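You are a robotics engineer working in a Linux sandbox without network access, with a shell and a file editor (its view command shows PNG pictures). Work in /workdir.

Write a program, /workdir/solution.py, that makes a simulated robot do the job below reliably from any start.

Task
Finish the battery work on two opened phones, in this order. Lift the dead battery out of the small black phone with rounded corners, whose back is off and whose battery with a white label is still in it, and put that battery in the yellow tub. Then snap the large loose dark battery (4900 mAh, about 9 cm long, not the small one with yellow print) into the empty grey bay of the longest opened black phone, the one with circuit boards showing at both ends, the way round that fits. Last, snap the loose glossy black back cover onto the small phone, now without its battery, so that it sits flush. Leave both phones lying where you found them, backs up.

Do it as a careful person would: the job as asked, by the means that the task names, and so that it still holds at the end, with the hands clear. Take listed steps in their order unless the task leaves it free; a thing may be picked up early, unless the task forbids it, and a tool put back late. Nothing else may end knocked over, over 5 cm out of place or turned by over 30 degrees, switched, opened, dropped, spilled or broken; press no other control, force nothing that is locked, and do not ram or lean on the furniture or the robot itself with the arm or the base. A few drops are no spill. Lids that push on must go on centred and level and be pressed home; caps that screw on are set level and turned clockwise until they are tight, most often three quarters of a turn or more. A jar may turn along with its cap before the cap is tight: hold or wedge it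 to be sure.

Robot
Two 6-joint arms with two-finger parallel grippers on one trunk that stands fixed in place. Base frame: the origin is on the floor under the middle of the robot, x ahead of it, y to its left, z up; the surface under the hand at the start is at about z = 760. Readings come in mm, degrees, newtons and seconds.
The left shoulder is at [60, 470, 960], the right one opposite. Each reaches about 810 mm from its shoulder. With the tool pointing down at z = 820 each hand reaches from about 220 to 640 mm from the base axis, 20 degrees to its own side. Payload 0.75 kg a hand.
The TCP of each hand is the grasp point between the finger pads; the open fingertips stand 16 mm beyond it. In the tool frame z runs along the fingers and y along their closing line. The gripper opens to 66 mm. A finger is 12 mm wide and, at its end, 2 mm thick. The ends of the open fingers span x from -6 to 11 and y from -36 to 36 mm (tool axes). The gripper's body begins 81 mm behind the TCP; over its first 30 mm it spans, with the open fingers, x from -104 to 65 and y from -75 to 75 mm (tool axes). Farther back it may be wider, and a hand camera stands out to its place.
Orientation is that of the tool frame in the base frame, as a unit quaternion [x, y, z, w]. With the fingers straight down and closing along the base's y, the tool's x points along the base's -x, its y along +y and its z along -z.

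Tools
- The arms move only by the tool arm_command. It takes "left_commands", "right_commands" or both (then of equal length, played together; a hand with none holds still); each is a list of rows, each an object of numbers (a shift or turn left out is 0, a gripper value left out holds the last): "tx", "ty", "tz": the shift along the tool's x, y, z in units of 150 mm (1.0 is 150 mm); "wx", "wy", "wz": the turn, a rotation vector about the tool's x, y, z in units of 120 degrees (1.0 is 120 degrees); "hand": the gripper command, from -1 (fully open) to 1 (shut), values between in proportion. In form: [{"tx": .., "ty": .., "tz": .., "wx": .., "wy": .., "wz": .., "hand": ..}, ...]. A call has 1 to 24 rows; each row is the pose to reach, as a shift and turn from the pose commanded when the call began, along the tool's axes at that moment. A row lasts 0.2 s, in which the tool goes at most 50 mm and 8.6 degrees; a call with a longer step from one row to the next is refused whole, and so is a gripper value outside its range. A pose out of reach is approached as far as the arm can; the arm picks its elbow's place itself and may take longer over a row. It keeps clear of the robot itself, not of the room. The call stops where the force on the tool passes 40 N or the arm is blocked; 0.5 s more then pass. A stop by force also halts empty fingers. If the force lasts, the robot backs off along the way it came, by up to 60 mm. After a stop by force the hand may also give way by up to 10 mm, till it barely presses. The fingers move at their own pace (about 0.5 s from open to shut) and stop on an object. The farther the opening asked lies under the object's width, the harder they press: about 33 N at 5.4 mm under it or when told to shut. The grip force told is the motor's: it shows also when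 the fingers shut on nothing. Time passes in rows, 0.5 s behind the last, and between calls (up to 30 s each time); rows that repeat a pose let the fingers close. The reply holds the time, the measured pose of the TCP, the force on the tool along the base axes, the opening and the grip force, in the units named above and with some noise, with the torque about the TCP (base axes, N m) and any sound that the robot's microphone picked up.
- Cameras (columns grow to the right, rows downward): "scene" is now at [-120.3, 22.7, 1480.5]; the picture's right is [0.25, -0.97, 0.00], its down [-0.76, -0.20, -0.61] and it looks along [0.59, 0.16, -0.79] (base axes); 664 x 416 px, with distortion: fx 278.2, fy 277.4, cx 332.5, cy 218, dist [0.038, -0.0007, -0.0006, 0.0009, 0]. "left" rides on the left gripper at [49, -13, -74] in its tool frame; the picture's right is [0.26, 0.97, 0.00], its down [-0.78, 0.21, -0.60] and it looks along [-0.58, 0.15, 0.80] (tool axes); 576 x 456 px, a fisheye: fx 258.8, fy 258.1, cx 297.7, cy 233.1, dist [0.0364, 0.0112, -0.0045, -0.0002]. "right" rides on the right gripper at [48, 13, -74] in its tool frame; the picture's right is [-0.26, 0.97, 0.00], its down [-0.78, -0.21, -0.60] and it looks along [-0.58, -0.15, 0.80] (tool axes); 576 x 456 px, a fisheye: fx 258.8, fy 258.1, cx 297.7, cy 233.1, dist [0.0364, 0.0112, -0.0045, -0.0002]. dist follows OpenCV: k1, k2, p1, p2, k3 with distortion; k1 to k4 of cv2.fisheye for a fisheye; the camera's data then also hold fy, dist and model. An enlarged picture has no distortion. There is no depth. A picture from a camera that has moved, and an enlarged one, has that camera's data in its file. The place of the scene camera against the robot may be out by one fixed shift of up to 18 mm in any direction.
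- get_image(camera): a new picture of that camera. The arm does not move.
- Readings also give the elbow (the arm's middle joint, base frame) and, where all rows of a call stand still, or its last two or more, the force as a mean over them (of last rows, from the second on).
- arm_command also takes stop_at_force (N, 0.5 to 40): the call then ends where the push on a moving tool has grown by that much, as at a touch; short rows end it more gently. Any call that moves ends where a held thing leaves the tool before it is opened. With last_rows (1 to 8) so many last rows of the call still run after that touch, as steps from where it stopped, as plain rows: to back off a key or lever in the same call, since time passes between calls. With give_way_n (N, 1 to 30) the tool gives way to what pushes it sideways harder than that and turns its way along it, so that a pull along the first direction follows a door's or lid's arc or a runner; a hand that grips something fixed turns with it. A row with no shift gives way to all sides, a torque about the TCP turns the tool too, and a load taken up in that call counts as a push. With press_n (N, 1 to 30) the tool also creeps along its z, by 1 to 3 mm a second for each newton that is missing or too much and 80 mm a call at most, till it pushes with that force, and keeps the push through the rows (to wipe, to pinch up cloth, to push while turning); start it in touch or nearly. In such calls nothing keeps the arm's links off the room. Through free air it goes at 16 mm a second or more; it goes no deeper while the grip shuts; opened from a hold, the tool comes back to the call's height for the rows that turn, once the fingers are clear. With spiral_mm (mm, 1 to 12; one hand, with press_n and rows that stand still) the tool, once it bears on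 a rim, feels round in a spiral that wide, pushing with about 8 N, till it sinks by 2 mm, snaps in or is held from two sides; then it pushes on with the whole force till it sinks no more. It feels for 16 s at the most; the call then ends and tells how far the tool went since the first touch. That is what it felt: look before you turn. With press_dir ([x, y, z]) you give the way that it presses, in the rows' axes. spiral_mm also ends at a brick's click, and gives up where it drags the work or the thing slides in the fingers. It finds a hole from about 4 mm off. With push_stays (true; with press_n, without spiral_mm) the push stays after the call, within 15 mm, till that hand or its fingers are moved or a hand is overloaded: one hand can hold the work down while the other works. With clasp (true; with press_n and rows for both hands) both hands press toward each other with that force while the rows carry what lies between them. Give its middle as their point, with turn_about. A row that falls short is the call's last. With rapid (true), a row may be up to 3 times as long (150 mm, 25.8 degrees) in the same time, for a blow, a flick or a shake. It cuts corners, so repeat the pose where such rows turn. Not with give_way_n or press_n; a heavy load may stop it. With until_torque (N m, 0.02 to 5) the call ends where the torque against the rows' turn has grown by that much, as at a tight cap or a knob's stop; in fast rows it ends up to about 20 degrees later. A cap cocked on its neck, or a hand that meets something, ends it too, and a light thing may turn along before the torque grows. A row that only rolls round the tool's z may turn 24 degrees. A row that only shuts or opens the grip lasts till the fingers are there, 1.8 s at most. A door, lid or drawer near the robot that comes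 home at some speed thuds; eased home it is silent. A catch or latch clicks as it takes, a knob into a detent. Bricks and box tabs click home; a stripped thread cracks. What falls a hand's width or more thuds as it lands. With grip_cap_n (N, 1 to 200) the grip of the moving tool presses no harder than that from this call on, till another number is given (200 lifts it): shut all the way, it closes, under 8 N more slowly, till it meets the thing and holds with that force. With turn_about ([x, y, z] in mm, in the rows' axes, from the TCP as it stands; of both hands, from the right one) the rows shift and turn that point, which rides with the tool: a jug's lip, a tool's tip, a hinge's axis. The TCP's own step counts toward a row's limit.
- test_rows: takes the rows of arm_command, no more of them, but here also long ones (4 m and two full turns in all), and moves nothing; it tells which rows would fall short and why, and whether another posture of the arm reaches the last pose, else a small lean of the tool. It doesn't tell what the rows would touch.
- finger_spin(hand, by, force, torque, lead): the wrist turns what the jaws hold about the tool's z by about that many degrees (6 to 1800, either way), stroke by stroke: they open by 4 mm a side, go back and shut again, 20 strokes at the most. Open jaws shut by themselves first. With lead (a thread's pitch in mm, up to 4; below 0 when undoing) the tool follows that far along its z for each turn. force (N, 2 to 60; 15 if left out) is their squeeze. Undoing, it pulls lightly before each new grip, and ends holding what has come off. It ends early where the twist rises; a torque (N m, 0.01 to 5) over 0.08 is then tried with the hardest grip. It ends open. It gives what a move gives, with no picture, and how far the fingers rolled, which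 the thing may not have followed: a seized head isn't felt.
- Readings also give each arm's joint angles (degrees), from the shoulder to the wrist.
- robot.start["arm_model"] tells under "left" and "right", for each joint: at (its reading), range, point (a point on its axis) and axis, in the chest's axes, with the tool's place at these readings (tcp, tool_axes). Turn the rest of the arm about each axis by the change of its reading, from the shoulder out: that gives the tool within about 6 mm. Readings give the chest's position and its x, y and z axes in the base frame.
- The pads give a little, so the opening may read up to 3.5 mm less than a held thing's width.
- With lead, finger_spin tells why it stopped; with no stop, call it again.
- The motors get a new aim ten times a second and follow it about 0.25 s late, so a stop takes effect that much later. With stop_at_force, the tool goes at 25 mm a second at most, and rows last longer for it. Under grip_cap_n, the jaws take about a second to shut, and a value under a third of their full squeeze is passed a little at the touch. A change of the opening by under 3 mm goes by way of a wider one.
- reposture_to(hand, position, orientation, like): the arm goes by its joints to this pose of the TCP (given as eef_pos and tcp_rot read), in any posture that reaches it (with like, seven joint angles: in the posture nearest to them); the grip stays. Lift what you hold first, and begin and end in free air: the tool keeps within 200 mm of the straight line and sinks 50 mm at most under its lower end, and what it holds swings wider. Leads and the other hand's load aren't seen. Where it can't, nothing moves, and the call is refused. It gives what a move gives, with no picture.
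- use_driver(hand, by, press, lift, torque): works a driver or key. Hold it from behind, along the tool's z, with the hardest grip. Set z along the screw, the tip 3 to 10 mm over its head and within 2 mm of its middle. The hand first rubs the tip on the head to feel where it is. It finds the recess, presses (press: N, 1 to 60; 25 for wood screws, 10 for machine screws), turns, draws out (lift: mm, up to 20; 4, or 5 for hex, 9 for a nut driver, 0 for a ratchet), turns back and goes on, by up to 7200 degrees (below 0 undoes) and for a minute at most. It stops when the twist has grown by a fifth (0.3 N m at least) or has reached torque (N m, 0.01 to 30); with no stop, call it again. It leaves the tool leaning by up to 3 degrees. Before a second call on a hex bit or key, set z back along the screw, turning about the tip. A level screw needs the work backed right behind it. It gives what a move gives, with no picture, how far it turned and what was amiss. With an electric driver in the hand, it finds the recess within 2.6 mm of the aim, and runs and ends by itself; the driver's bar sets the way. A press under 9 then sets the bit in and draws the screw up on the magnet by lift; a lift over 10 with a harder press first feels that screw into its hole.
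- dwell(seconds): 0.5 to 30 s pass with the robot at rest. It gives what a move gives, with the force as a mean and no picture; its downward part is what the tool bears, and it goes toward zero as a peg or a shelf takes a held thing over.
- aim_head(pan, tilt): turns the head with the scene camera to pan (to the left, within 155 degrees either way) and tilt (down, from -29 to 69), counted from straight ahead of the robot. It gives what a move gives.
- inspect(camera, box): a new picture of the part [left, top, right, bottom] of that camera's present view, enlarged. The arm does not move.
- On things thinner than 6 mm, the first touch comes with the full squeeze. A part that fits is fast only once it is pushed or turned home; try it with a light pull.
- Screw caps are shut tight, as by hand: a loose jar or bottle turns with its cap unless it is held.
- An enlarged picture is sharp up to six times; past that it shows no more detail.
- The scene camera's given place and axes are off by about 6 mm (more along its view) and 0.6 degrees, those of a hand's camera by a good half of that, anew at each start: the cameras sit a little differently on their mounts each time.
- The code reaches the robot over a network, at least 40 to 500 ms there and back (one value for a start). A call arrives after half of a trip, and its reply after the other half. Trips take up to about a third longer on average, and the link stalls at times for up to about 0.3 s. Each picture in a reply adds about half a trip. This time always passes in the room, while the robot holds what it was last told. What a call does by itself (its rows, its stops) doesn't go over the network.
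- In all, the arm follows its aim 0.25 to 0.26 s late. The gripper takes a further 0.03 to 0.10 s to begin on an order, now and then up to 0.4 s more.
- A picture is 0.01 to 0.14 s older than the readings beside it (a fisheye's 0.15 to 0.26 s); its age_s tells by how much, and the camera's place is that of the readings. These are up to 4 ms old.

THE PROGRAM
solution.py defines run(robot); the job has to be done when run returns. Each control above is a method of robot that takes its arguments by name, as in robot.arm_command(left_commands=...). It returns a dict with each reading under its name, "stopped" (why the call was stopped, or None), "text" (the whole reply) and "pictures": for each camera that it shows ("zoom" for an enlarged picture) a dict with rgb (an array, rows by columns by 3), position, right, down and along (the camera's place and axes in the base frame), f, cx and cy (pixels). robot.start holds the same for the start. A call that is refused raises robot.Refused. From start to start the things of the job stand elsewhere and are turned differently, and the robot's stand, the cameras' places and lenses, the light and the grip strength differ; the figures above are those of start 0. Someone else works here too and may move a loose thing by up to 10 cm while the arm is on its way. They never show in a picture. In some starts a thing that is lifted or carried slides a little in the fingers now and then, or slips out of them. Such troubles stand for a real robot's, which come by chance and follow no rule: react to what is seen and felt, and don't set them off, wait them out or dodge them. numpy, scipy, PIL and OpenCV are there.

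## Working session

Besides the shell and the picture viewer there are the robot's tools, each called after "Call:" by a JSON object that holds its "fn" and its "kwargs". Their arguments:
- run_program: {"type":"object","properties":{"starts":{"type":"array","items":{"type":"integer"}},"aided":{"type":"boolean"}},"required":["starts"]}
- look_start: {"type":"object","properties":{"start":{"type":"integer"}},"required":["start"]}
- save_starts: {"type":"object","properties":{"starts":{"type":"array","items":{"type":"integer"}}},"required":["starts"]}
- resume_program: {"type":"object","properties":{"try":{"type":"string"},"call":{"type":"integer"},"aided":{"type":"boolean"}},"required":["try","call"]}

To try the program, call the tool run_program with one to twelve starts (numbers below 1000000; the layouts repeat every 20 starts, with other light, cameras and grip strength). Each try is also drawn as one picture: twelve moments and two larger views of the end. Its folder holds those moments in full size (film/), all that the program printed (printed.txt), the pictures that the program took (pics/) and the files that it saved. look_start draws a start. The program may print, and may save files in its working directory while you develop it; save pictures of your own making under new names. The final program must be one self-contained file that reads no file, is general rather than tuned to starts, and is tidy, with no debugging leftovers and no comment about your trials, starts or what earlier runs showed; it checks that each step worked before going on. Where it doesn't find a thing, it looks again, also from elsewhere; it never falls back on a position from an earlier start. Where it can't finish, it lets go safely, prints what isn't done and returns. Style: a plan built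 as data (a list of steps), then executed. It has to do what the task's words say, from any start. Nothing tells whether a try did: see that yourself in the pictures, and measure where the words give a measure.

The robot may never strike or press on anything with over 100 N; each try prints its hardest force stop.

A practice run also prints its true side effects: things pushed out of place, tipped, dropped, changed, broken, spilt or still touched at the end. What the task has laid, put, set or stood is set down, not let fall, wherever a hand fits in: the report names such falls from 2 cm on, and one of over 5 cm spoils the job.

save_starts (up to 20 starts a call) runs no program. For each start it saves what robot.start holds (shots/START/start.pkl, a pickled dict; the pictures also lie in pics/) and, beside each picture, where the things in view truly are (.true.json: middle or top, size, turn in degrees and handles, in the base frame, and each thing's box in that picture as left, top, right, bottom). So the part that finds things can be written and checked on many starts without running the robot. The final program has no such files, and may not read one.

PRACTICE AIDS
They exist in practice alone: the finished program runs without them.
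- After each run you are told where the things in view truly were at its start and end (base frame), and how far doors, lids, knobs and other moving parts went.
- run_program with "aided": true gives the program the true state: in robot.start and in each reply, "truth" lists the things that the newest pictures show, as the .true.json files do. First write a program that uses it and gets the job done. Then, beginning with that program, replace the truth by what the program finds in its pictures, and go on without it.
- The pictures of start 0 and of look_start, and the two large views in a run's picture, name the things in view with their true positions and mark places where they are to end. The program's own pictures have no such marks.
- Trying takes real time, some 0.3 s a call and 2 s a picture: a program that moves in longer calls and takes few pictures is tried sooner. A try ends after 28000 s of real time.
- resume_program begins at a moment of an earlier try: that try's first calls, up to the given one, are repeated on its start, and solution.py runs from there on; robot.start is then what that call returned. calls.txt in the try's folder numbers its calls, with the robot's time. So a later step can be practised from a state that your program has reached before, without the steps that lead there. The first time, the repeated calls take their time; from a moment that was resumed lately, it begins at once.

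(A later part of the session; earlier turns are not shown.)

Call:
{"fn": "run_program", "kwargs": {"starts": [2010,2011,2012,2013,2014,2015,2016,2017,2018,2019]}}

```text
start 2010: the program ran to its end; ended at 193 s after 129 calls; force stops 0; side effects: none; picture: runs/062_start2010/film.png
truly, at the start (base frame, mm): black smartphone middle [460.0, 150.0, 762.0], turned -90.0 degrees; old phone battery middle [448.0, 150.0, 766.0], turned -90.0 degrees; yellow dead cell tub middle [420.0, 10.0, 790.0], turned -90.0 degrees; opened smartphone middle [446.0, -228.0, 764.0], turned -16.0 degrees; large phone battery middle [310.0, -150.0, 762.0], turned 0.0 degrees; black back cover middle [320.0, 170.0, 763.0], turned 0.0 degrees; steel screw tray middle [575.0, 220.0, 766.0], turned -86.0 degrees; white phone frame middle [627.0, -220.0, 764.0], turned -63.0 degrees; white tablet middle [689.0, -25.0, 773.0], turned -95.0 degrees; red socket switch middle [600.0, 403.0, 798.0], turned to -12.0 degrees (shut -12.0, open 12.0)
truly, at the end (base frame, mm): black smartphone middle [459.0, 150.0, 762.0], turned -90.0 degrees; old phone battery middle [417.0, 5.0, 764.0], turned -90.0 degrees; yellow dead cell tub middle [420.0, 11.0, 790.0], turned -90.0 degrees; opened smartphone middle [444.0, -227.0, 764.0], turned -16.0 degrees; large phone battery middle [440.0, -237.0, 765.0], turned -16.0 degrees; red socket switch middle [600.0, 403.0, 798.0], turned to -12.0 degrees (shut -12.0, open 12.0); black back cover middle [459.0, 150.0, 767.0], turned -90.0 degrees; steel screw tray middle [575.0, 220.0, 766.0], turned -86.0 degrees; main circuit board middle [640.0, -369.0, 761.0], turned -91.0 degrees
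truly, parts that move: red socket switch turns from -12 (shut) to 12 (open) degrees: -12 at the start, -12 to -12 on the way, -12 at the end; tweezer leg turns from 0 (shut) to 3 (open) degrees: -0 at the start, -0 to -0 on the way, -0 at the end
Done: get both hands and their cameras ready
Done: lift the dead battery out and put it in the tub
Done: snap the large battery into the long phone
Done: snap the back cover onto the small phone

start 2011: the program ran to its end; ended at 245 s after 134 calls; force stops 0; side effects: none; picture: runs/062_start2011/film.png
truly, at the start (base frame, mm): black smartphone middle [410.0, 100.0, 762.0], turned -90.0 degrees; old phone battery middle [398.0, 100.0, 766.0], turned -90.0 degrees; yellow dead cell tub middle [370.0, -40.0, 790.0], turned -90.0 degrees; opened smartphone middle [405.0, -259.0, 764.0], turned -39.0 degrees; black back cover middle [270.0, 120.0, 763.0], turned 0.0 degrees; large phone battery middle [260.0, -200.0, 762.0], turned 0.0 degrees; steel screw tray middle [525.0, 170.0, 766.0], turned -86.0 degrees; white phone frame middle [577.0, -270.0, 764.0], turned -63.0 degrees; white tablet middle [639.0, -75.0, 773.0], turned -95.0 degrees
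truly, at the end (base frame, mm): black smartphone middle [410.0, 98.0, 762.0], turned -90.0 degrees; old phone battery middle [372.0, -49.0, 764.0], turned -89.0 degrees; yellow dead cell tub middle [370.0, -40.0, 790.0], turned -90.0 degrees; opened smartphone middle [404.0, -260.0, 764.0], turned -39.0 degrees; large phone battery middle [395.0, -267.0, 765.0], turned -39.0 degrees; red socket switch middle [550.0, 353.0, 798.0], turned to -12.0 degrees (shut -12.0, open 12.0); main circuit board middle [590.0, -419.0, 761.0], turned -91.0 degrees; white phone frame middle [577.0, -270.0, 764.0], turned -63.0 degrees; steel screw tray middle [525.0, 170.0, 766.0], turned -86.0 degrees; black back cover middle [410.0, 98.0, 767.0], turned -90.0 degrees; toothbrush middle [630.0, -450.0, 768.0], turned 86.0 degrees
truly, parts that move: red socket switch turns from -12 (shut) to 12 (open) degrees: -12 at the start, -12 to -12 on the way, -12 at the end; side power key slides from 0 (shut) to 0 (open) mm: -0 at the start, -0 to -0 on the way, -0 at the end; tweezer leg turns from 0 (shut) to 3 (open) degrees: -0 at the start, -0 to -0 on the way, -0 at the end
Done: get both hands and their cameras ready
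Done: lift the dead battery out and put it in the tub
Done: snap the large battery into the long phone
Done: snap the back cover onto the small phone

start 2012: the program ran to its end; ended at 220 s after 134 calls; force stops 0; side effects: none; picture: runs/062_start2012/film.png
truly, at the start (base frame, mm): black smartphone middle [460.0, 150.0, 762.0], turned -90.0 degrees; old phone battery middle [448.0, 150.0, 766.0], turned -90.0 degrees; yellow dead cell tub middle [420.0, 10.0, 790.0], turned -90.0 degrees; opened smartphone middle [418.0, -202.0, 764.0], turned -176.0 degrees; large phone battery middle [310.0, -150.0, 762.0], turned 0.0 degrees; black back cover middle [320.0, 170.0, 763.0], turned 0.0 degrees; steel screw tray middle [575.0, 220.0, 766.0], turned -86.0 degrees; white phone frame middle [627.0, -219.0, 764.0], turned -63.0 degrees; white tablet middle [689.0, -24.0, 773.0], turned -95.0 degrees; black tablet middle [702.0, -34.0, 764.0], turned -93.0 degrees; red socket switch middle [600.0, 403.0, 798.0], turned to -12.0 degrees (shut -12.0, open 12.0)
truly, at the end (base frame, mm): black smartphone middle [460.0, 148.0, 762.0], turned -90.0 degrees; old phone battery middle [417.0, 7.0, 764.0], turned -90.0 degrees; yellow dead cell tub middle [420.0, 10.0, 790.0], turned -90.0 degrees; opened smartphone middle [418.0, -202.0, 764.0], turned -176.0 degrees; large phone battery middle [419.0, -191.0, 765.0], turned -176.0 degrees; red socket switch middle [600.0, 403.0, 798.0], turned to -12.0 degrees (shut -12.0, open 12.0); black back cover middle [460.0, 148.0, 767.0], turned -90.0 degrees; steel screw tray middle [575.0, 220.0, 766.0], turned -86.0 degrees; main circuit board middle [641.0, -368.0, 761.0], turned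 -91.0 degrees
truly, parts that move: red socket switch turns from -12 (shut) to 12 (open) degrees: -12 at the start, -12 to -12 on the way, -12 at the end; tweezer leg turns from 0 (shut) to 3 (open) degrees: -0 at the start, -0 to -0 on the way, -0 at the end
Done: get both hands and their cameras ready
Done: lift the dead battery out and put it in the tub
Trouble: stopped in row 5 (right hand): the held thing left the tool; the commanded pose is now the measured one
Done: snap the large battery into the long phone
Done: snap the back cover onto the small phone

start 2013: the program ran to its end; ended at 246 s after 152 calls; force stops 0; side effects: none; picture: runs/062_start2013/film.png
truly, at the start (base frame, mm): black smartphone middle [410.0, 100.0, 762.0], turned -90.0 degrees; old phone battery middle [398.0, 100.0, 766.0], turned -90.0 degrees; yellow dead cell tub middle [370.0, -40.0, 790.0], turned -90.0 degrees; opened smartphone middle [380.0, -291.0, 764.0], turned -75.0 degrees; black back cover middle [270.0, 120.0, 763.0], turned 0.0 degrees; large phone battery middle [260.0, -200.0, 762.0], turned 0.0 degrees; white phone frame middle [577.0, -269.0, 764.0], turned -63.0 degrees; steel screw tray middle [525.0, 170.0, 766.0], turned -86.0 degrees; main circuit board middle [591.0, -418.0, 761.0], turned -91.0 degrees; toothbrush middle [630.0, -450.0, 768.0], turned 86.0 degrees; white tablet middle [639.0, -74.0, 773.0], turned -95.0 degrees; red socket switch middle [550.0, 353.0, 798.0], turned to -12.0 degrees (shut -12.0, open 12.0); black tablet middle [652.0, -84.0, 764.0], turned -93.0 degrees; charging port board middle [659.0, -467.0, 761.0], turned -112.0 degrees; phone chassis middle [712.0, -390.0, 763.0], turned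 -90.0 degrees
truly, at the end (base frame, mm): black smartphone middle [411.0, 99.0, 762.0], turned -91.0 degrees; old phone battery middle [374.0, -50.0, 764.0], turned -89.0 degrees; yellow dead cell tub middle [370.0, -40.0, 790.0], turned -90.0 degrees; opened smartphone middle [380.0, -291.0, 764.0], turned -75.0 degrees; large phone battery middle [369.0, -292.0, 765.0], turned -75.0 degrees; red socket switch middle [550.0, 353.0, 798.0], turned to -12.0 degrees (shut -12.0, open 12.0); main circuit board middle [591.0, -418.0, 761.0], turned -91.0 degrees; white phone frame middle [577.0, -269.0, 764.0], turned -63.0 degrees; steel screw tray middle [525.0, 170.0, 766.0], turned -86.0 degrees; toothbrush middle [630.0, -450.0, 768.0], turned 86.0 degrees; black back cover middle [411.0, 99.0, 767.0], turned -91.0 degrees; charging port board middle [659.0, -467.0, 761.0], turned -112.0 degrees
truly, parts that move: red socket switch turns from -12 (shut) to 12 (open) degrees: -12 at the start, -12 to -12 on the way, -12 at the end; tweezer leg turns from 0 (shut) to 3 (open) degrees: -0 at the start, -0 to -0 on the way, -0 at the end
Done: get both hands and their cameras ready
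Done: lift the dead battery out and put it in the tub
Trouble: stopped in row 6 (right hand): the held thing left the tool; the commanded pose is now the measured one
Done: snap the large battery into the long phone
Done: snap the back cover onto the small phone

start 2014: the program ran to its end; ended at 225 s after 148 calls; force stops 0; side effects: none; picture: runs/062_start2014/film.png
truly, at the start (base frame, mm): black smartphone middle [460.0, 100.0, 762.0], turned -90.0 degrees; old phone battery middle [448.0, 100.0, 766.0], turned -90.0 degrees; yellow dead cell tub middle [420.0, -40.0, 790.0], turned -90.0 degrees; opened smartphone middle [445.0, -202.0, 764.0], turned 107.0 degrees; large phone battery middle [310.0, -200.0, 762.0], turned 0.0 degrees; black back cover middle [320.0, 120.0, 763.0], turned 0.0 degrees; steel screw tray middle [575.0, 170.0, 766.0], turned -86.0 degrees; white phone frame middle [627.0, -269.0, 764.0], turned -63.0 degrees; red socket switch middle [600.0, 353.0, 798.0], turned to -12.0 degrees (shut -12.0, open 12.0); white tablet middle [689.0, -74.0, 773.0], turned -95.0 degrees; black tablet middle [702.0, -84.0, 764.0], turned -93.0 degrees
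truly, at the end (base frame, mm): black smartphone middle [459.0, 99.0, 762.0], turned -90.0 degrees; old phone battery middle [428.0, -50.0, 764.0], turned -89.0 degrees; yellow dead cell tub middle [420.0, -40.0, 790.0], turned -90.0 degrees; opened smartphone middle [445.0, -202.0, 764.0], turned 107.0 degrees; large phone battery middle [456.0, -201.0, 765.0], turned 107.0 degrees; red socket switch middle [600.0, 353.0, 798.0], turned to -12.0 degrees (shut -12.0, open 12.0); black back cover middle [459.0, 99.0, 767.0], turned -90.0 degrees; main circuit board middle [641.0, -418.0, 761.0], turned -91.0 degrees; white phone frame middle [627.0, -269.0, 764.0], turned -63.0 degrees; steel screw tray middle [575.0, 170.0, 766.0], turned -86.0 degrees
truly, parts that move: red socket switch turns from -12 (shut) to 12 (open) degrees: -12 at the start, -12 to -12 on the way, -12 at the end; tweezer leg turns from 0 (shut) to 3 (open) degrees: -0 at the start, -0 to -0 on the way, -0 at the end
Done: get both hands and their cameras ready
Trouble: stopped in row 9 (left hand): the held thing left the tool; the commanded pose is now the measured one
Done: lift the dead battery out and put it in the tub
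Done: snap the large battery into the long phone
Done: snap the back cover onto the small phone

start 2015: the program ran to its end; ended at 233 s after 129 calls; force stops 0; side effects: none; picture: runs/062_start2015/film.png
truly, at the start (base frame, mm): black smartphone middle [410.0, 100.0, 762.0], turned -90.0 degrees; old phone battery middle [398.0, 100.0, 766.0], turned -90.0 degrees; yellow dead cell tub middle [370.0, -40.0, 790.0], turned -90.0 degrees; opened smartphone middle [391.0, -267.0, 764.0], turned 66.0 degrees; black back cover middle [270.0, 120.0, 763.0], turned 0.0 degrees; large phone battery middle [260.0, -200.0, 762.0], turned 0.0 degrees; steel screw tray middle [525.0, 170.0, 766.0], turned -86.0 degrees
truly, at the end (base frame, mm): black smartphone middle [411.0, 99.0, 762.0], turned -90.0 degrees; old phone battery middle [369.0, -51.0, 764.0], turned -89.0 degrees; yellow dead cell tub middle [370.0, -40.0, 790.0], turned -90.0 degrees; opened smartphone middle [391.0, -267.0, 764.0], turned 66.0 degrees; large phone battery middle [400.0, -273.0, 765.0], turned 66.0 degrees; red socket switch middle [550.0, 353.0, 798.0], turned to -12.0 degrees (shut -12.0, open 12.0); main circuit board middle [590.0, -419.0, 761.0], turned -91.0 degrees; white phone frame middle [577.0, -270.0, 764.0], turned -63.0 degrees; steel screw tray middle [525.0, 170.0, 766.0], turned -86.0 degrees; black back cover middle [411.0, 99.0, 767.0], turned -91.0 degrees; toothbrush middle [630.0, -450.0, 768.0], turned 86.0 degrees
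truly, parts that move: red socket switch turns from -12 (shut) to 12 (open) degrees: -12 at the start, -12 to -12 on the way, -12 at the end; side power key slides from 0 (shut) to 0 (open) mm: -0 at the start, -0 to -0 on the way, -0 at the end; silver screwdriver swivel cap turns from 0 (shut) to 360 (open) degrees: -0 at the start, -0 to -0 on the way, -0 at the end; tweezer leg turns from 0 (shut) to 3 (open) degrees: -0 at the start, -0 to -0 on the way, -0 at the end
Done: get both hands and their cameras ready
Done: lift the dead battery out and put it in the tub
Done: snap the large battery into the long phone
Done: snap the back cover onto the small phone

start 2016: the program ran to its end; ended at 235 s after 155 calls; force stops 0; side effects: none; picture: runs/062_start2016/film.png
truly, at the start (base frame, mm): black smartphone middle [410.0, 100.0, 762.0], turned -90.0 degrees; old phone battery middle [398.0, 100.0, 766.0], turned -90.0 degrees; yellow dead cell tub middle [370.0, -40.0, 790.0], turned -90.0 degrees; opened smartphone middle [412.0, -230.0, 764.0], turned 155.0 degrees; black back cover middle [270.0, 120.0, 763.0], turned 0.0 degrees; large phone battery middle [260.0, -200.0, 762.0], turned 0.0 degrees; steel screw tray middle [525.0, 170.0, 766.0], turned -86.0 degrees; red socket switch middle [550.0, 353.0, 798.0], turned to -12.0 degrees (shut -12.0, open 12.0); white phone frame middle [577.0, -270.0, 764.0], turned -63.0 degrees; white tablet middle [639.0, -75.0, 773.0], turned -95.0 degrees; black tablet middle [652.0, -85.0, 764.0], turned -93.0 degrees
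truly, at the end (base frame, mm): black smartphone middle [412.0, 98.0, 762.0], turned -91.0 degrees; old phone battery middle [374.0, -49.0, 764.0], turned -90.0 degrees; yellow dead cell tub middle [370.0, -40.0, 790.0], turned -90.0 degrees; opened smartphone middle [411.0, -230.0, 764.0], turned 155.0 degrees; red socket switch middle [550.0, 353.0, 798.0], turned to -12.0 degrees (shut -12.0, open 12.0); large phone battery middle [417.0, -220.0, 765.0], turned 155.0 degrees; main circuit board middle [590.0, -419.0, 761.0], turned -91.0 degrees; white phone frame middle [577.0, -270.0, 764.0], turned -63.0 degrees; toothbrush middle [630.0, -450.0, 768.0], turned 86.0 degrees; steel screw tray middle [525.0, 170.0, 766.0], turned -86.0 degrees; black back cover middle [412.0, 98.0, 767.0], turned -92.0 degrees
truly, parts that move: red socket switch turns from -12 (shut) to 12 (open) degrees: -12 at the start, -12 to -12 on the way, -12 at the end; side power key slides from 0 (shut) to 0 (open) mm: -0 at the start, -0 to -0 on the way, -0 at the end; tweezer leg turns from 0 (shut) to 3 (open) degrees: -0 at the start, -0 to -0 on the way, -0 at the end
Done: get both hands and their cameras ready
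Done: lift the dead battery out and put it in the tub
Done: snap the large battery into the long phone
Trouble: stopped in row 18 (left hand): the held thing left the tool; the commanded pose is now the measured one
Done: snap the back cover onto the small phone

start 2017: the program ran to its end; ended at 243 s after 144 calls; force stops 0; side effects: none; picture: runs/062_start2017/film.png
truly, at the start (base frame, mm): black smartphone middle [410.0, 100.0, 762.0], turned -90.0 degrees; old phone battery middle [398.0, 100.0, 766.0], turned -90.0 degrees; yellow dead cell tub middle [370.0, -40.0, 790.0], turned -90.0 degrees; opened smartphone middle [374.0, -206.0, 764.0], turned 9.0 degrees; large phone battery middle [260.0, -200.0, 762.0], turned 0.0 degrees; black back cover middle [270.0, 120.0, 763.0], turned 0.0 degrees; steel screw tray middle [525.0, 170.0, 766.0], turned -86.0 degrees; white phone frame middle [577.0, -270.0, 764.0], turned -63.0 degrees; white tablet middle [639.0, -75.0, 773.0], turned -95.0 degrees; red socket switch middle [550.0, 353.0, 798.0], turned to -12.0 degrees (shut -12.0, open 12.0); black tablet middle [652.0, -85.0, 764.0], turned -93.0 degrees
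truly, at the end (base frame, mm): black smartphone middle [411.0, 99.0, 762.0], turned -92.0 degrees; old phone battery middle [367.0, -50.0, 764.0], turned -90.0 degrees; yellow dead cell tub middle [370.0, -40.0, 790.0], turned -90.0 degrees; opened smartphone middle [373.0, -206.0, 764.0], turned 9.0 degrees; red socket switch middle [550.0, 353.0, 798.0], turned to -12.0 degrees (shut -12.0, open 12.0); large phone battery middle [373.0, -217.0, 765.0], turned 9.0 degrees; main circuit board middle [590.0, -419.0, 761.0], turned -91.0 degrees; white phone frame middle [577.0, -270.0, 764.0], turned -63.0 degrees; steel screw tray middle [525.0, 170.0, 766.0], turned -86.0 degrees; black back cover middle [411.0, 99.0, 767.0], turned -92.0 degrees; toothbrush middle [630.0, -450.0, 768.0], turned 86.0 degrees; charging port board middle [659.0, -467.0, 761.0], turned -112.0 degrees
truly, parts that move: red socket switch turns from -12 (shut) to 12 (open) degrees: -12 at the start, -12 to -12 on the way, -12 at the end; tweezer leg turns from 0 (shut) to 3 (open) degrees: -0 at the start, -0 to -0 on the way, -0 at the end
Done: get both hands and their cameras ready
Done: lift the dead battery out and put it in the tub
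Done: snap the large battery into the long phone
Done: snap the back cover onto the small phone

start 2018: the program ran to its end; ended at 249 s after 131 calls; force stops 0; side effects: none; picture: runs/062_start2018/film.png
truly, at the start (base frame, mm): black smartphone middle [410.0, 150.0, 762.0], turned -90.0 degrees; old phone battery middle [398.0, 150.0, 766.0], turned -90.0 degrees; yellow dead cell tub middle [370.0, 10.0, 790.0], turned -90.0 degrees; opened smartphone middle [406.0, -186.0, 764.0], turned -155.0 degrees; large phone battery middle [260.0, -150.0, 762.0], turned 0.0 degrees; black back cover middle [270.0, 170.0, 763.0], turned 0.0 degrees; steel screw tray middle [525.0, 220.0, 766.0], turned -86.0 degrees
truly, at the end (base frame, mm): black smartphone middle [408.0, 152.0, 762.0], turned -92.0 degrees; old phone battery middle [365.0, 8.0, 764.0], turned -90.0 degrees; yellow dead cell tub middle [371.0, 9.0, 790.0], turned -90.0 degrees; opened smartphone middle [406.0, -186.0, 764.0], turned -155.0 degrees; red socket switch middle [550.0, 403.0, 798.0], turned to -12.0 degrees (shut -12.0, open 12.0); large phone battery middle [403.0, -175.0, 765.0], turned -155.0 degrees; black back cover middle [408.0, 152.0, 767.0], turned -91.0 degrees; steel screw tray middle [525.0, 220.0, 766.0], turned -86.0 degrees; main circuit board middle [591.0, -368.0, 761.0], turned -91.0 degrees; toothbrush middle [630.0, -400.0, 768.0], turned 86.0 degrees; white phone frame middle [577.0, -219.0, 764.0], turned -63.0 degrees; small charging plug middle [627.0, -534.0, 763.0], turned 123.0 degrees
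truly, parts that move: red socket switch turns from -12 (shut) to 12 (open) degrees: -12 at the start, -12 to -12 on the way, -12 at the end; side power key slides from 0 (shut) to 0 (open) mm: -0 at the start, -0 to -0 on the way, -0 at the end; tweezer leg turns from 0 (shut) to 3 (open) degrees: -0 at the start, -0 to -0 on the way, -0 at the end
Done: get both hands and their cameras ready
Done: lift the dead battery out and put it in the tub
Done: snap the large battery into the long phone
Done: snap the back cover onto the small phone

start 2019: the program ran to its end; ended at 214 s after 135 calls; force stops 0; side effects: none; picture: runs/062_start2019/film.png
truly, at the start (base frame, mm): black smartphone middle [460.0, 100.0, 762.0], turned -90.0 degrees; old phone battery middle [448.0, 100.0, 766.0], turned -90.0 degrees; yellow dead cell tub middle [420.0, -40.0, 790.0], turned -90.0 degrees; opened smartphone middle [463.0, -265.0, 764.0], turned -176.0 degrees; black back cover middle [320.0, 120.0, 763.0], turned 0.0 degrees; large phone battery middle [310.0, -200.0, 762.0], turned 0.0 degrees; steel screw tray middle [575.0, 170.0, 766.0], turned -86.0 degrees; red socket switch middle [600.0, 353.0, 798.0], turned to -12.0 degrees (shut -12.0, open 12.0)
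truly, at the end (base frame, mm): black smartphone middle [460.0, 103.0, 762.0], turned -93.0 degrees; old phone battery middle [423.0, -55.0, 764.0], turned -89.0 degrees; yellow dead cell tub middle [420.0, -40.0, 790.0], turned -90.0 degrees; opened smartphone middle [463.0, -265.0, 764.0], turned -175.0 degrees; large phone battery middle [464.0, -254.0, 765.0], turned -176.0 degrees; red socket switch middle [600.0, 353.0, 798.0], turned to -12.0 degrees (shut -12.0, open 12.0); main circuit board middle [640.0, -419.0, 761.0], turned -91.0 degrees; white phone frame middle [627.0, -270.0, 764.0], turned -63.0 degrees; black back cover middle [460.0, 103.0, 767.0], turned -93.0 degrees
truly, parts that move: red socket switch turns from -12 (shut) to 12 (open) degrees: -12 at the start, -12 to -12 on the way, -12 at the end; tweezer leg turns from 0 (shut) to 3 (open) degrees: -0 at the start, -0 to -0 on the way, -0 at the end
Done: get both hands and their cameras ready
Done: lift the dead battery out and put it in the tub
Done: snap the large battery into the long phone
Done: snap the back cover onto the small phone
```

```bash
cd /workdir; ls; cmp core.py solution.py && echo same; wc -l solution.py; ls runs | tail -15
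```

```text
__pycache__
an1.py
an2.py
an3.py
an4.py
ba.py
build.sh
cal.pkl
cal.py
cal2.py
cases.txt
core.py
dev.py
dev_solution.py
drop_test.py
drop_test2.py
e1.py
e2.py
ed.py
edge0.py
ex.py
fcal.py
hand_test.py
lib0.py
loc0.py
mont.py
move_test.py
o.txt
ov
pics
plot.py
poses7.pkl
rep.py
runs
sc.py
sc2.py
shots
snaps.py
solution.py
src
src_old
src_v36
src_v45
src_v52
src_v54
start0
t0.py
t1.py
t10.py
t11.py
t12.py
t13.py
t14.py
t15.py
t16.py
t17.py
t18.py
t2.py
t3.py
t4.py
t5.py
t6.py
t7.py
t8.py
t9.py
tab.py
v
vis0.py
same
1321 solution.py
061_start245
061_start246
061_start247
061_start248
061_start249
062_start2010
062_start2011
062_start2012
062_start2013
062_start2014
062_start2015
062_start2016
062_start2017
062_start2018
062_start2019
```

Call:
{"fn": "run_program", "kwargs": {"starts": [2000,2001,2002,2003,2004,2005,2006,2007,2008,2009]}}

```text
start 2000: the program ran to its end; ended at 211 s after 127 calls; force stops 0; side effects: none; picture: runs/063_start2000/film.png
truly, at the start (base frame, mm): black smartphone middle [460.0, 150.0, 762.0], turned -90.0 degrees; old phone battery middle [448.0, 150.0, 766.0], turned -90.0 degrees; yellow dead cell tub middle [420.0, 10.0, 790.0], turned -90.0 degrees; opened smartphone middle [461.0, -190.0, 764.0], turned -157.0 degrees; black back cover middle [320.0, 170.0, 763.0], turned 0.0 degrees; large phone battery middle [310.0, -150.0, 762.0], turned 0.0 degrees; steel screw tray middle [575.0, 220.0, 766.0], turned -86.0 degrees; red socket switch middle [600.0, 403.0, 798.0], turned to -12.0 degrees (shut -12.0, open 12.0); white phone frame middle [627.0, -219.0, 764.0], turned -63.0 degrees; white tablet middle [689.0, -24.0, 773.0], turned -95.0 degrees
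truly, at the end (base frame, mm): black smartphone middle [459.0, 148.0, 762.0], turned -90.0 degrees; old phone battery middle [417.0, 3.0, 764.0], turned -90.0 degrees; yellow dead cell tub middle [420.0, 7.0, 790.0], turned -90.0 degrees; opened smartphone middle [461.0, -190.0, 764.0], turned -157.0 degrees; red socket switch middle [600.0, 403.0, 798.0], turned to -12.0 degrees (shut -12.0, open 12.0); large phone battery middle [458.0, -179.0, 765.0], turned -157.0 degrees; black back cover middle [459.0, 148.0, 767.0], turned -90.0 degrees; steel screw tray middle [575.0, 220.0, 766.0], turned -86.0 degrees; main circuit board middle [641.0, -368.0, 761.0], turned -91.0 degrees
truly, parts that move: red socket switch turns from -12 (shut) to 12 (open) degrees: -12 at the start, -12 to -12 on the way, -12 at the end; tweezer leg turns from 0 (shut) to 3 (open) degrees: -0 at the start, -0 to -0 on the way, -0 at the end
Done: get both hands and their cameras ready
Done: lift the dead battery out and put it in the tub
Done: snap the large battery into the long phone
Done: snap the back cover onto the small phone

start 2001: the program ran to its end; ended at 365 s after 233 calls; force stops 0; side effects: none; picture: runs/063_start2001/film.png
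truly, at the start (base frame, mm): black smartphone middle [410.0, 100.0, 762.0], turned -90.0 degrees; old phone battery middle [398.0, 100.0, 766.0], turned -90.0 degrees; yellow dead cell tub middle [370.0, -40.0, 790.0], turned -90.0 degrees; opened smartphone middle [387.0, -238.0, 764.0], turned 114.0 degrees; large phone battery middle [260.0, -200.0, 762.0], turned 0.0 degrees; black back cover middle [270.0, 120.0, 763.0], turned 0.0 degrees; white phone frame middle [577.0, -270.0, 764.0], turned -63.0 degrees; steel screw tray middle [525.0, 170.0, 766.0], turned -86.0 degrees; white tablet middle [639.0, -75.0, 773.0], turned -95.0 degrees; black tablet middle [652.0, -85.0, 764.0], turned -93.0 degrees; main circuit board middle [590.0, -419.0, 761.0], turned -91.0 degrees; red socket switch middle [550.0, 353.0, 798.0], turned to -12.0 degrees (shut -12.0, open 12.0); toothbrush middle [630.0, -450.0, 768.0], turned 86.0 degrees
truly, at the end (base frame, mm): black smartphone middle [411.0, 98.0, 762.0], turned -91.0 degrees; old phone battery middle [371.0, -50.0, 764.0], turned -89.0 degrees; yellow dead cell tub middle [370.0, -40.0, 790.0], turned -90.0 degrees; opened smartphone middle [392.0, -237.0, 764.0], turned 114.0 degrees; large phone battery middle [403.0, -234.0, 765.0], turned 114.0 degrees; red socket switch middle [550.0, 353.0, 798.0], turned to -12.0 degrees (shut -12.0, open 12.0); main circuit board middle [590.0, -419.0, 761.0], turned -91.0 degrees; white phone frame middle [577.0, -270.0, 764.0], turned -63.0 degrees; steel screw tray middle [525.0, 170.0, 766.0], turned -86.0 degrees; black back cover middle [411.0, 98.0, 767.0], turned -91.0 degrees; toothbrush middle [630.0, -450.0, 768.0], turned 86.0 degrees; charging port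 board middle [659.0, -467.0, 761.0], turned -112.0 degrees
truly, parts that move: red socket switch turns from -12 (shut) to 12 (open) degrees: -12 at the start, -12 to -12 on the way, -12 at the end; tweezer leg turns from 0 (shut) to 3 (open) degrees: -0 at the start, -0 to -0 on the way, -0 at the end
Done: get both hands and their cameras ready
Done: lift the dead battery out and put it in the tub
Trouble: stopped in row 21 (right hand): the held thing left the tool; the commanded pose is now the measured one
Trouble: stopped in row 10 (right hand): the held thing left the tool; the commanded pose is now the measured one
Trouble: stopped in row 7 (right hand): the held thing left the tool; the commanded pose is now the measured one
Trouble: stopped in row 8 (right hand): the held thing left the tool; the commanded pose is now the measured one
Done: snap the large battery into the long phone
Done: snap the back cover onto the small phone

start 2002: the program ran to its end; ended at 193 s after 128 calls; force stops 0; side effects: none; picture: runs/063_start2002/film.png
truly, at the start (base frame, mm): black smartphone middle [410.0, 150.0, 762.0], turned -90.0 degrees; old phone battery middle [398.0, 150.0, 766.0], turned -90.0 degrees; yellow dead cell tub middle [370.0, 10.0, 790.0], turned -90.0 degrees; opened smartphone middle [378.0, -164.0, 764.0], turned 36.0 degrees; large phone battery middle [260.0, -150.0, 762.0], turned 0.0 degrees; black back cover middle [270.0, 170.0, 763.0], turned 0.0 degrees; white phone frame middle [577.0, -220.0, 764.0], turned -63.0 degrees; steel screw tray middle [525.0, 220.0, 766.0], turned -86.0 degrees; white tablet middle [639.0, -25.0, 773.0], turned -95.0 degrees; black tablet middle [652.0, -35.0, 764.0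], turned -93.0 degrees; red socket switch middle [550.0, 403.0, 798.0], turned to -12.0 degrees (shut -12.0, open 12.0); main circuit board middle [590.0, -369.0, 761.0], turned -91.0 degrees
truly, at the end (base frame, mm): black smartphone middle [412.0, 151.0, 762.0], turned -90.0 degrees; old phone battery middle [373.0, 10.0, 764.0], turned -90.0 degrees; yellow dead cell tub middle [370.0, 10.0, 790.0], turned -90.0 degrees; opened smartphone middle [378.0, -164.0, 764.0], turned 36.0 degrees; red socket switch middle [550.0, 403.0, 798.0], turned to -12.0 degrees (shut -12.0, open 12.0); large phone battery middle [383.0, -174.0, 765.0], turned 36.0 degrees; black back cover middle [412.0, 151.0, 767.0], turned -91.0 degrees; main circuit board middle [590.0, -369.0, 761.0], turned -91.0 degrees; steel screw tray middle [525.0, 220.0, 766.0], turned -86.0 degrees; toothbrush middle [630.0, -400.0, 768.0], turned 86.0 degrees; white phone frame middle [577.0, -220.0, 764.0], turned -63.0 degrees; charging port board middle [659.0, -417.0, 761.0], turned -112.0 degrees; small charging plug middle [627.0, -534.0, 763.0], turned 123.0 degrees; silver screwdriver middle [646.0, -494.0, 765.0], turned -63.0 degrees
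truly, parts that move: red socket switch turns from -12 (shut) to 12 (open) degrees: -12 at the start, -12 to -12 on the way, -12 at the end; side power key slides from 0 (shut) to 0 (open) mm: -0 at the start, -0 to -0 on the way, -0 at the end
Done: get both hands and their cameras ready
Done: lift the dead battery out and put it in the tub
Done: snap the large battery into the long phone
Done: snap the back cover onto the small phone

start 2003: the program ran to its end; ended at 334 s after 204 calls; force stops 0; side effects: none; picture: runs/063_start2003/film.png
truly, at the start (base frame, mm): black smartphone middle [460.0, 150.0, 762.0], turned -90.0 degrees; old phone battery middle [448.0, 150.0, 766.0], turned -90.0 degrees; yellow dead cell tub middle [420.0, 10.0, 790.0], turned -90.0 degrees; opened smartphone middle [408.0, -192.0, 764.0], turned 168.0 degrees; large phone battery middle [310.0, -150.0, 762.0], turned 0.0 degrees; black back cover middle [320.0, 170.0, 763.0], turned 0.0 degrees; white phone frame middle [627.0, -219.0, 764.0], turned -63.0 degrees; steel screw tray middle [575.0, 220.0, 766.0], turned -86.0 degrees; white tablet middle [689.0, -24.0, 773.0], turned -95.0 degrees; black tablet middle [702.0, -34.0, 764.0], turned -93.0 degrees
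truly, at the end (base frame, mm): black smartphone middle [457.0, 162.0, 762.0], turned -92.0 degrees; old phone battery middle [417.0, 7.0, 764.0], turned -90.0 degrees; yellow dead cell tub middle [420.0, 10.0, 790.0], turned -90.0 degrees; opened smartphone middle [408.0, -192.0, 764.0], turned 168.0 degrees; large phone battery middle [413.0, -181.0, 765.0], turned 168.0 degrees; red socket switch middle [600.0, 403.0, 798.0], turned to -12.0 degrees (shut -12.0, open 12.0); black back cover middle [457.0, 162.0, 767.0], turned -92.0 degrees; steel screw tray middle [575.0, 220.0, 766.0], turned -86.0 degrees; main circuit board middle [641.0, -368.0, 761.0], turned -91.0 degrees
truly, parts that move: red socket switch turns from -12 (shut) to 12 (open) degrees: -12 at the start, -12 to -12 on the way, -12 at the end; tweezer leg turns from 0 (shut) to 3 (open) degrees: -0 at the start, -0 to -0 on the way, -0 at the end
Done: get both hands and their cameras ready
Done: lift the dead battery out and put it in the tub
Done: snap the large battery into the long phone
Trouble: stopped in row 6 (left hand): the held thing left the tool; the commanded pose is now the measured one
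Done: snap the back cover onto the small phone

start 2004: the program ran to its end; ended at 238 s after 127 calls; force stops 0; side effects: none; picture: runs/063_start2004/film.png
truly, at the start (base frame, mm): black smartphone middle [410.0, 150.0, 762.0], turned -90.0 degrees; old phone battery middle [398.0, 150.0, 766.0], turned -90.0 degrees; yellow dead cell tub middle [370.0, 10.0, 790.0], turned -90.0 degrees; opened smartphone middle [392.0, -221.0, 764.0], turned -51.0 degrees; large phone battery middle [260.0, -150.0, 762.0], turned 0.0 degrees; black back cover middle [270.0, 170.0, 763.0], turned 0.0 degrees; steel screw tray middle [525.0, 220.0, 766.0], turned -86.0 degrees; white phone frame middle [577.0, -220.0, 764.0], turned -63.0 degrees; white tablet middle [639.0, -25.0, 773.0], turned -95.0 degrees; red socket switch middle [550.0, 403.0, 798.0], turned to -12.0 degrees (shut -12.0, open 12.0); black tablet middle [652.0, -35.0, 764.0], turned -93.0 degrees; main circuit board middle [590.0, -369.0, 761.0], turned -91.0 degrees
truly, at the end (base frame, mm): black smartphone middle [409.0, 152.0, 762.0], turned -92.0 degrees; old phone battery middle [366.0, 10.0, 764.0], turned -90.0 degrees; yellow dead cell tub middle [370.0, 10.0, 790.0], turned -90.0 degrees; opened smartphone middle [392.0, -221.0, 764.0], turned -51.0 degrees; large phone battery middle [382.0, -227.0, 765.0], turned -51.0 degrees; red socket switch middle [550.0, 403.0, 798.0], turned to -12.0 degrees (shut -12.0, open 12.0); black back cover middle [409.0, 152.0, 767.0], turned -93.0 degrees; steel screw tray middle [525.0, 220.0, 766.0], turned -86.0 degrees; main circuit board middle [590.0, -369.0, 761.0], turned -91.0 degrees; toothbrush middle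 [630.0, -400.0, 768.0], turned 86.0 degrees; white phone frame middle [577.0, -220.0, 764.0], turned -63.0 degrees; small charging plug middle [627.0, -534.0, 763.0], turned 123.0 degrees; charging port board middle [659.0, -417.0, 761.0], turned -112.0 degrees
truly, parts that move: red socket switch turns from -12 (shut) to 12 (open) degrees: -12 at the start, -12 to -12 on the way, -12 at the end; side power key slides from 0 (shut) to 0 (open) mm: -0 at the start, -0 to -0 on the way, -0 at the end; tweezer leg turns from 0 (shut) to 3 (open) degrees: -0 at the start, -0 to -0 on the way, -0 at the end
Done: get both hands and their cameras ready
Done: lift the dead battery out and put it in the tub
Done: snap the large battery into the long phone
Done: snap the back cover onto the small phone

start 2005: the program ran to its end; ended at 213 s after 140 calls; force stops 0; side effects: none; picture: runs/063_start2005/film.png
truly, at the start (base frame, mm): black smartphone middle [410.0, 50.0, 762.0], turned -90.0 degrees; old phone battery middle [398.0, 50.0, 766.0], turned -90.0 degrees; yellow dead cell tub middle [370.0, -90.0, 790.0], turned -90.0 degrees; opened smartphone middle [398.0, -337.0, 764.0], turned 95.0 degrees; black back cover middle [270.0, 70.0, 763.0], turned 0.0 degrees; steel screw tray middle [525.0, 120.0, 766.0], turned -86.0 degrees; large phone battery middle [260.0, -250.0, 762.0], turned 0.0 degrees; red socket switch middle [550.0, 303.0, 798.0], turned to -12.0 degrees (shut -12.0, open 12.0); white tablet middle [639.0, -125.0, 773.0], turned -95.0 degrees; black tablet middle [652.0, -135.0, 764.0], turned -93.0 degrees; white phone frame middle [577.0, -320.0, 764.0], turned -63.0 degrees
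truly, at the end (base frame, mm): black smartphone middle [409.0, 49.0, 762.0], turned -90.0 degrees; old phone battery middle [370.0, -108.0, 764.0], turned -89.0 degrees; yellow dead cell tub middle [370.0, -90.0, 790.0], turned -90.0 degrees; opened smartphone middle [397.0, -337.0, 764.0], turned 95.0 degrees; large phone battery middle [409.0, -338.0, 765.0], turned 95.0 degrees; red socket switch middle [550.0, 303.0, 798.0], turned to -12.0 degrees (shut -12.0, open 12.0); white phone frame middle [577.0, -320.0, 764.0], turned -63.0 degrees; main circuit board middle [590.0, -469.0, 761.0], turned -91.0 degrees; toothbrush middle [630.0, -500.0, 768.0], turned 86.0 degrees
truly, parts that move: red socket switch turns from -12 (shut) to 12 (open) degrees: -12 at the start, -12 to -12 on the way, -12 at the end; tweezer leg turns from 0 (shut) to 3 (open) degrees: -0 at the start, -0 to -0 on the way, -0 at the end
Done: get both hands and their cameras ready
Done: lift the dead battery out and put it in the tub
Done: snap the large battery into the long phone
Done: snap the back cover onto the small phone

start 2006: the program ran to its end; ended at 269 s after 130 calls; force stops 0; side effects: none; picture: runs/063_start2006/film.png
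truly, at the start (base frame, mm): black smartphone middle [460.0, 150.0, 762.0], turned -90.0 degrees; old phone battery middle [448.0, 150.0, 766.0], turned -90.0 degrees; yellow dead cell tub middle [420.0, 10.0, 790.0], turned -90.0 degrees; opened smartphone middle [439.0, -262.0, 764.0], turned -124.0 degrees; large phone battery middle [310.0, -150.0, 762.0], turned 0.0 degrees; black back cover middle [320.0, 170.0, 763.0], turned 0.0 degrees; white phone frame middle [627.0, -219.0, 764.0], turned -63.0 degrees; steel screw tray middle [575.0, 220.0, 766.0], turned -86.0 degrees
truly, at the end (base frame, mm): black smartphone middle [460.0, 152.0, 762.0], turned -92.0 degrees; old phone battery middle [426.0, 6.0, 764.0], turned -90.0 degrees; yellow dead cell tub middle [421.0, 9.0, 790.0], turned -90.0 degrees; opened smartphone middle [439.0, -262.0, 764.0], turned -124.0 degrees; large phone battery middle [431.0, -255.0, 765.0], turned -124.0 degrees; red socket switch middle [600.0, 403.0, 798.0], turned to -12.0 degrees (shut -12.0, open 12.0); black back cover middle [460.0, 152.0, 767.0], turned -92.0 degrees; steel screw tray middle [575.0, 220.0, 766.0], turned -86.0 degrees; main circuit board middle [641.0, -368.0, 761.0], turned -91.0 degrees
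truly, parts that move: red socket switch turns from -12 (shut) to 12 (open) degrees: -12 at the start, -12 to -12 on the way, -12 at the end; tweezer leg turns from 0 (shut) to 3 (open) degrees: -0 at the start, -0 to -0 on the way, -0 at the end
Done: get both hands and their cameras ready
Done: lift the dead battery out and put it in the tub
Done: snap the large battery into the long phone
Done: snap the back cover onto the small phone

start 2007: the program ran to its end; ended at 551 s after 301 calls; force stops 1, the hardest at 40 N; side effects: none; picture: runs/063_start2007/film.png
truly, at the start (base frame, mm): black smartphone middle [410.0, 100.0, 762.0], turned -90.0 degrees; old phone battery middle [398.0, 100.0, 766.0], turned -90.0 degrees; yellow dead cell tub middle [370.0, -40.0, 790.0], turned -90.0 degrees; opened smartphone middle [348.0, -303.0, 764.0], turned 13.0 degrees; black back cover middle [270.0, 120.0, 763.0], turned 0.0 degrees; large phone battery middle [260.0, -200.0, 762.0], turned 0.0 degrees; steel screw tray middle [525.0, 170.0, 766.0], turned -86.0 degrees; white phone frame middle [577.0, -270.0, 764.0], turned -63.0 degrees; white tablet middle [639.0, -75.0, 773.0], turned -95.0 degrees; red socket switch middle [550.0, 353.0, 798.0], turned to -12.0 degrees (shut -12.0, open 12.0); black tablet middle [652.0, -85.0, 764.0], turned -93.0 degrees; main circuit board middle [590.0, -419.0, 761.0], turned -91.0 degrees
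truly, at the end (base frame, mm): black smartphone middle [411.0, 105.0, 762.0], turned -90.0 degrees; old phone battery middle [370.0, -48.0, 764.0], turned -90.0 degrees; yellow dead cell tub middle [370.0, -40.0, 790.0], turned -90.0 degrees; opened smartphone middle [346.0, -304.0, 764.0], turned 13.0 degrees; large phone battery middle [346.0, -315.0, 765.0], turned 13.0 degrees; red socket switch middle [550.0, 353.0, 798.0], turned to -12.0 degrees (shut -12.0, open 12.0); main circuit board middle [590.0, -419.0, 761.0], turned -91.0 degrees; white phone frame middle [577.0, -270.0, 764.0], turned -63.0 degrees; toothbrush middle [630.0, -450.0, 768.0], turned 86.0 degrees; black back cover middle [411.0, 105.0, 767.0], turned -90.0 degrees; steel screw tray middle [525.0, 170.0, 766.0], turned -86.0 degrees; charging port board middle [659.0, -467.0, 761.0], turned -112.0 degrees
truly, parts that move: red socket switch turns from -12 (shut) to 12 (open) degrees: -12 at the start, -12 to -12 on the way, -12 at the end; tweezer leg turns from 0 (shut) to 3 (open) degrees: -0 at the start, -0 to -0 on the way, -0 at the end
Done: get both hands and their cameras ready
Done: lift the dead battery out and put it in the tub
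Done: snap the large battery into the long phone
Trouble: the back cover did not snap in
Trouble: stopped in row 6 (left hand): the force on the tool passed its limit at 40 N (the readings are from after the stop); the commanded pose is now the measured one
Done: snap the back cover onto the small phone

start 2008: the program ran to its end; ended at 209 s after 125 calls; force stops 0; side effects: none; picture: runs/063_start2008/film.png
truly, at the start (base frame, mm): black smartphone middle [410.0, 100.0, 762.0], turned -90.0 degrees; old phone battery middle [398.0, 100.0, 766.0], turned -90.0 degrees; yellow dead cell tub middle [370.0, -40.0, 790.0], turned -90.0 degrees; opened smartphone middle [343.0, -314.0, 764.0], turned -67.0 degrees; black back cover middle [270.0, 120.0, 763.0], turned 0.0 degrees; steel screw tray middle [525.0, 170.0, 766.0], turned -86.0 degrees; white phone frame middle [577.0, -270.0, 764.0], turned -63.0 degrees; large phone battery middle [260.0, -200.0, 762.0], turned 0.0 degrees; main circuit board middle [590.0, -419.0, 761.0], turned -91.0 degrees; toothbrush middle [630.0, -450.0, 768.0], turned 86.0 degrees; red socket switch middle [550.0, 353.0, 798.0], turned to -12.0 degrees (shut -12.0, open 12.0); white tablet middle [639.0, -75.0, 773.0], turned -95.0 degrees; charging port board middle [659.0, -467.0, 761.0], turned -112.0 degrees; black tablet middle [652.0, -85.0, 764.0], turned -93.0 degrees; phone chassis middle [712.0, -390.0, 763.0], turned -91.0 degrees; silver screwdriver middle [646.0, -544.0, 765.0], turned -63.0 degrees
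truly, at the end (base frame, mm): black smartphone middle [412.0, 99.0, 762.0], turned -90.0 degrees; old phone battery middle [374.0, -48.0, 764.0], turned -90.0 degrees; yellow dead cell tub middle [370.0, -40.0, 790.0], turned -90.0 degrees; opened smartphone middle [344.0, -316.0, 764.0], turned -67.0 degrees; large phone battery middle [333.0, -319.0, 765.0], turned -67.0 degrees; red socket switch middle [550.0, 353.0, 798.0], turned to -12.0 degrees (shut -12.0, open 12.0); main circuit board middle [590.0, -419.0, 761.0], turned -91.0 degrees; white phone frame middle [577.0, -270.0, 764.0], turned -63.0 degrees; toothbrush middle [630.0, -450.0, 768.0], turned 86.0 degrees; black back cover middle [412.0, 99.0, 767.0], turned -91.0 degrees; steel screw tray middle [525.0, 170.0, 766.0], turned -86.0 degrees
truly, parts that move: red socket switch turns from -12 (shut) to 12 (open) degrees: -12 at the start, -12 to -12 on the way, -12 at the end; tweezer leg turns from 0 (shut) to 3 (open) degrees: -0 at the start, -0 to -0 on the way, -0 at the end
Done: get both hands and their cameras ready
Done: lift the dead battery out and put it in the tub
Done: snap the large battery into the long phone
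Done: snap the back cover onto the small phone

start 2009: the program ran to its end; ended at 266 s after 154 calls; force stops 0; side effects: none; picture: runs/063_start2009/film.png
truly, at the start (base frame, mm): black smartphone middle [460.0, 100.0, 762.0], turned -90.0 degrees; old phone battery middle [448.0, 100.0, 766.0], turned -90.0 degrees; yellow dead cell tub middle [420.0, -40.0, 790.0], turned -90.0 degrees; opened smartphone middle [430.0, -311.0, 764.0], turned -163.0 degrees; black back cover middle [320.0, 120.0, 763.0], turned 0.0 degrees; steel screw tray middle [575.0, 170.0, 766.0], turned -86.0 degrees; large phone battery middle [310.0, -200.0, 762.0], turned 0.0 degrees; red socket switch middle [600.0, 353.0, 798.0], turned to -12.0 degrees (shut -12.0, open 12.0); white tablet middle [689.0, -75.0, 773.0], turned -95.0 degrees
truly, at the end (base frame, mm): black smartphone middle [458.0, 103.0, 762.0], turned -90.0 degrees; old phone battery middle [421.0, -56.0, 764.0], turned -89.0 degrees; yellow dead cell tub middle [420.0, -40.0, 790.0], turned -90.0 degrees; opened smartphone middle [430.0, -311.0, 764.0], turned -163.0 degrees; large phone battery middle [429.0, -300.0, 765.0], turned -163.0 degrees; red socket switch middle [600.0, 353.0, 798.0], turned to -12.0 degrees (shut -12.0, open 12.0); black back cover middle [458.0, 103.0, 767.0], turned -91.0 degrees; steel screw tray middle [575.0, 170.0, 766.0], turned -86.0 degrees; main circuit board middle [640.0, -419.0, 761.0], turned -91.0 degrees; white phone frame middle [627.0, -270.0, 764.0], turned -63.0 degrees
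truly, parts that move: red socket switch turns from -12 (shut) to 12 (open) degrees: -12 at the start, -12 to -12 on the way, -12 at the end; tweezer leg turns from 0 (shut) to 3 (open) degrees: -0 at the start, -0 to -0 on the way, -0 at the end
Done: get both hands and their cameras ready
Done: lift the dead battery out and put it in the tub
Trouble: the large battery has slipped in the fingers
Trouble: stopped in row 1 (right hand): the held thing left the tool; the commanded pose is now the measured one
Done: snap the large battery into the long phone
Done: snap the back cover onto the small phone
```

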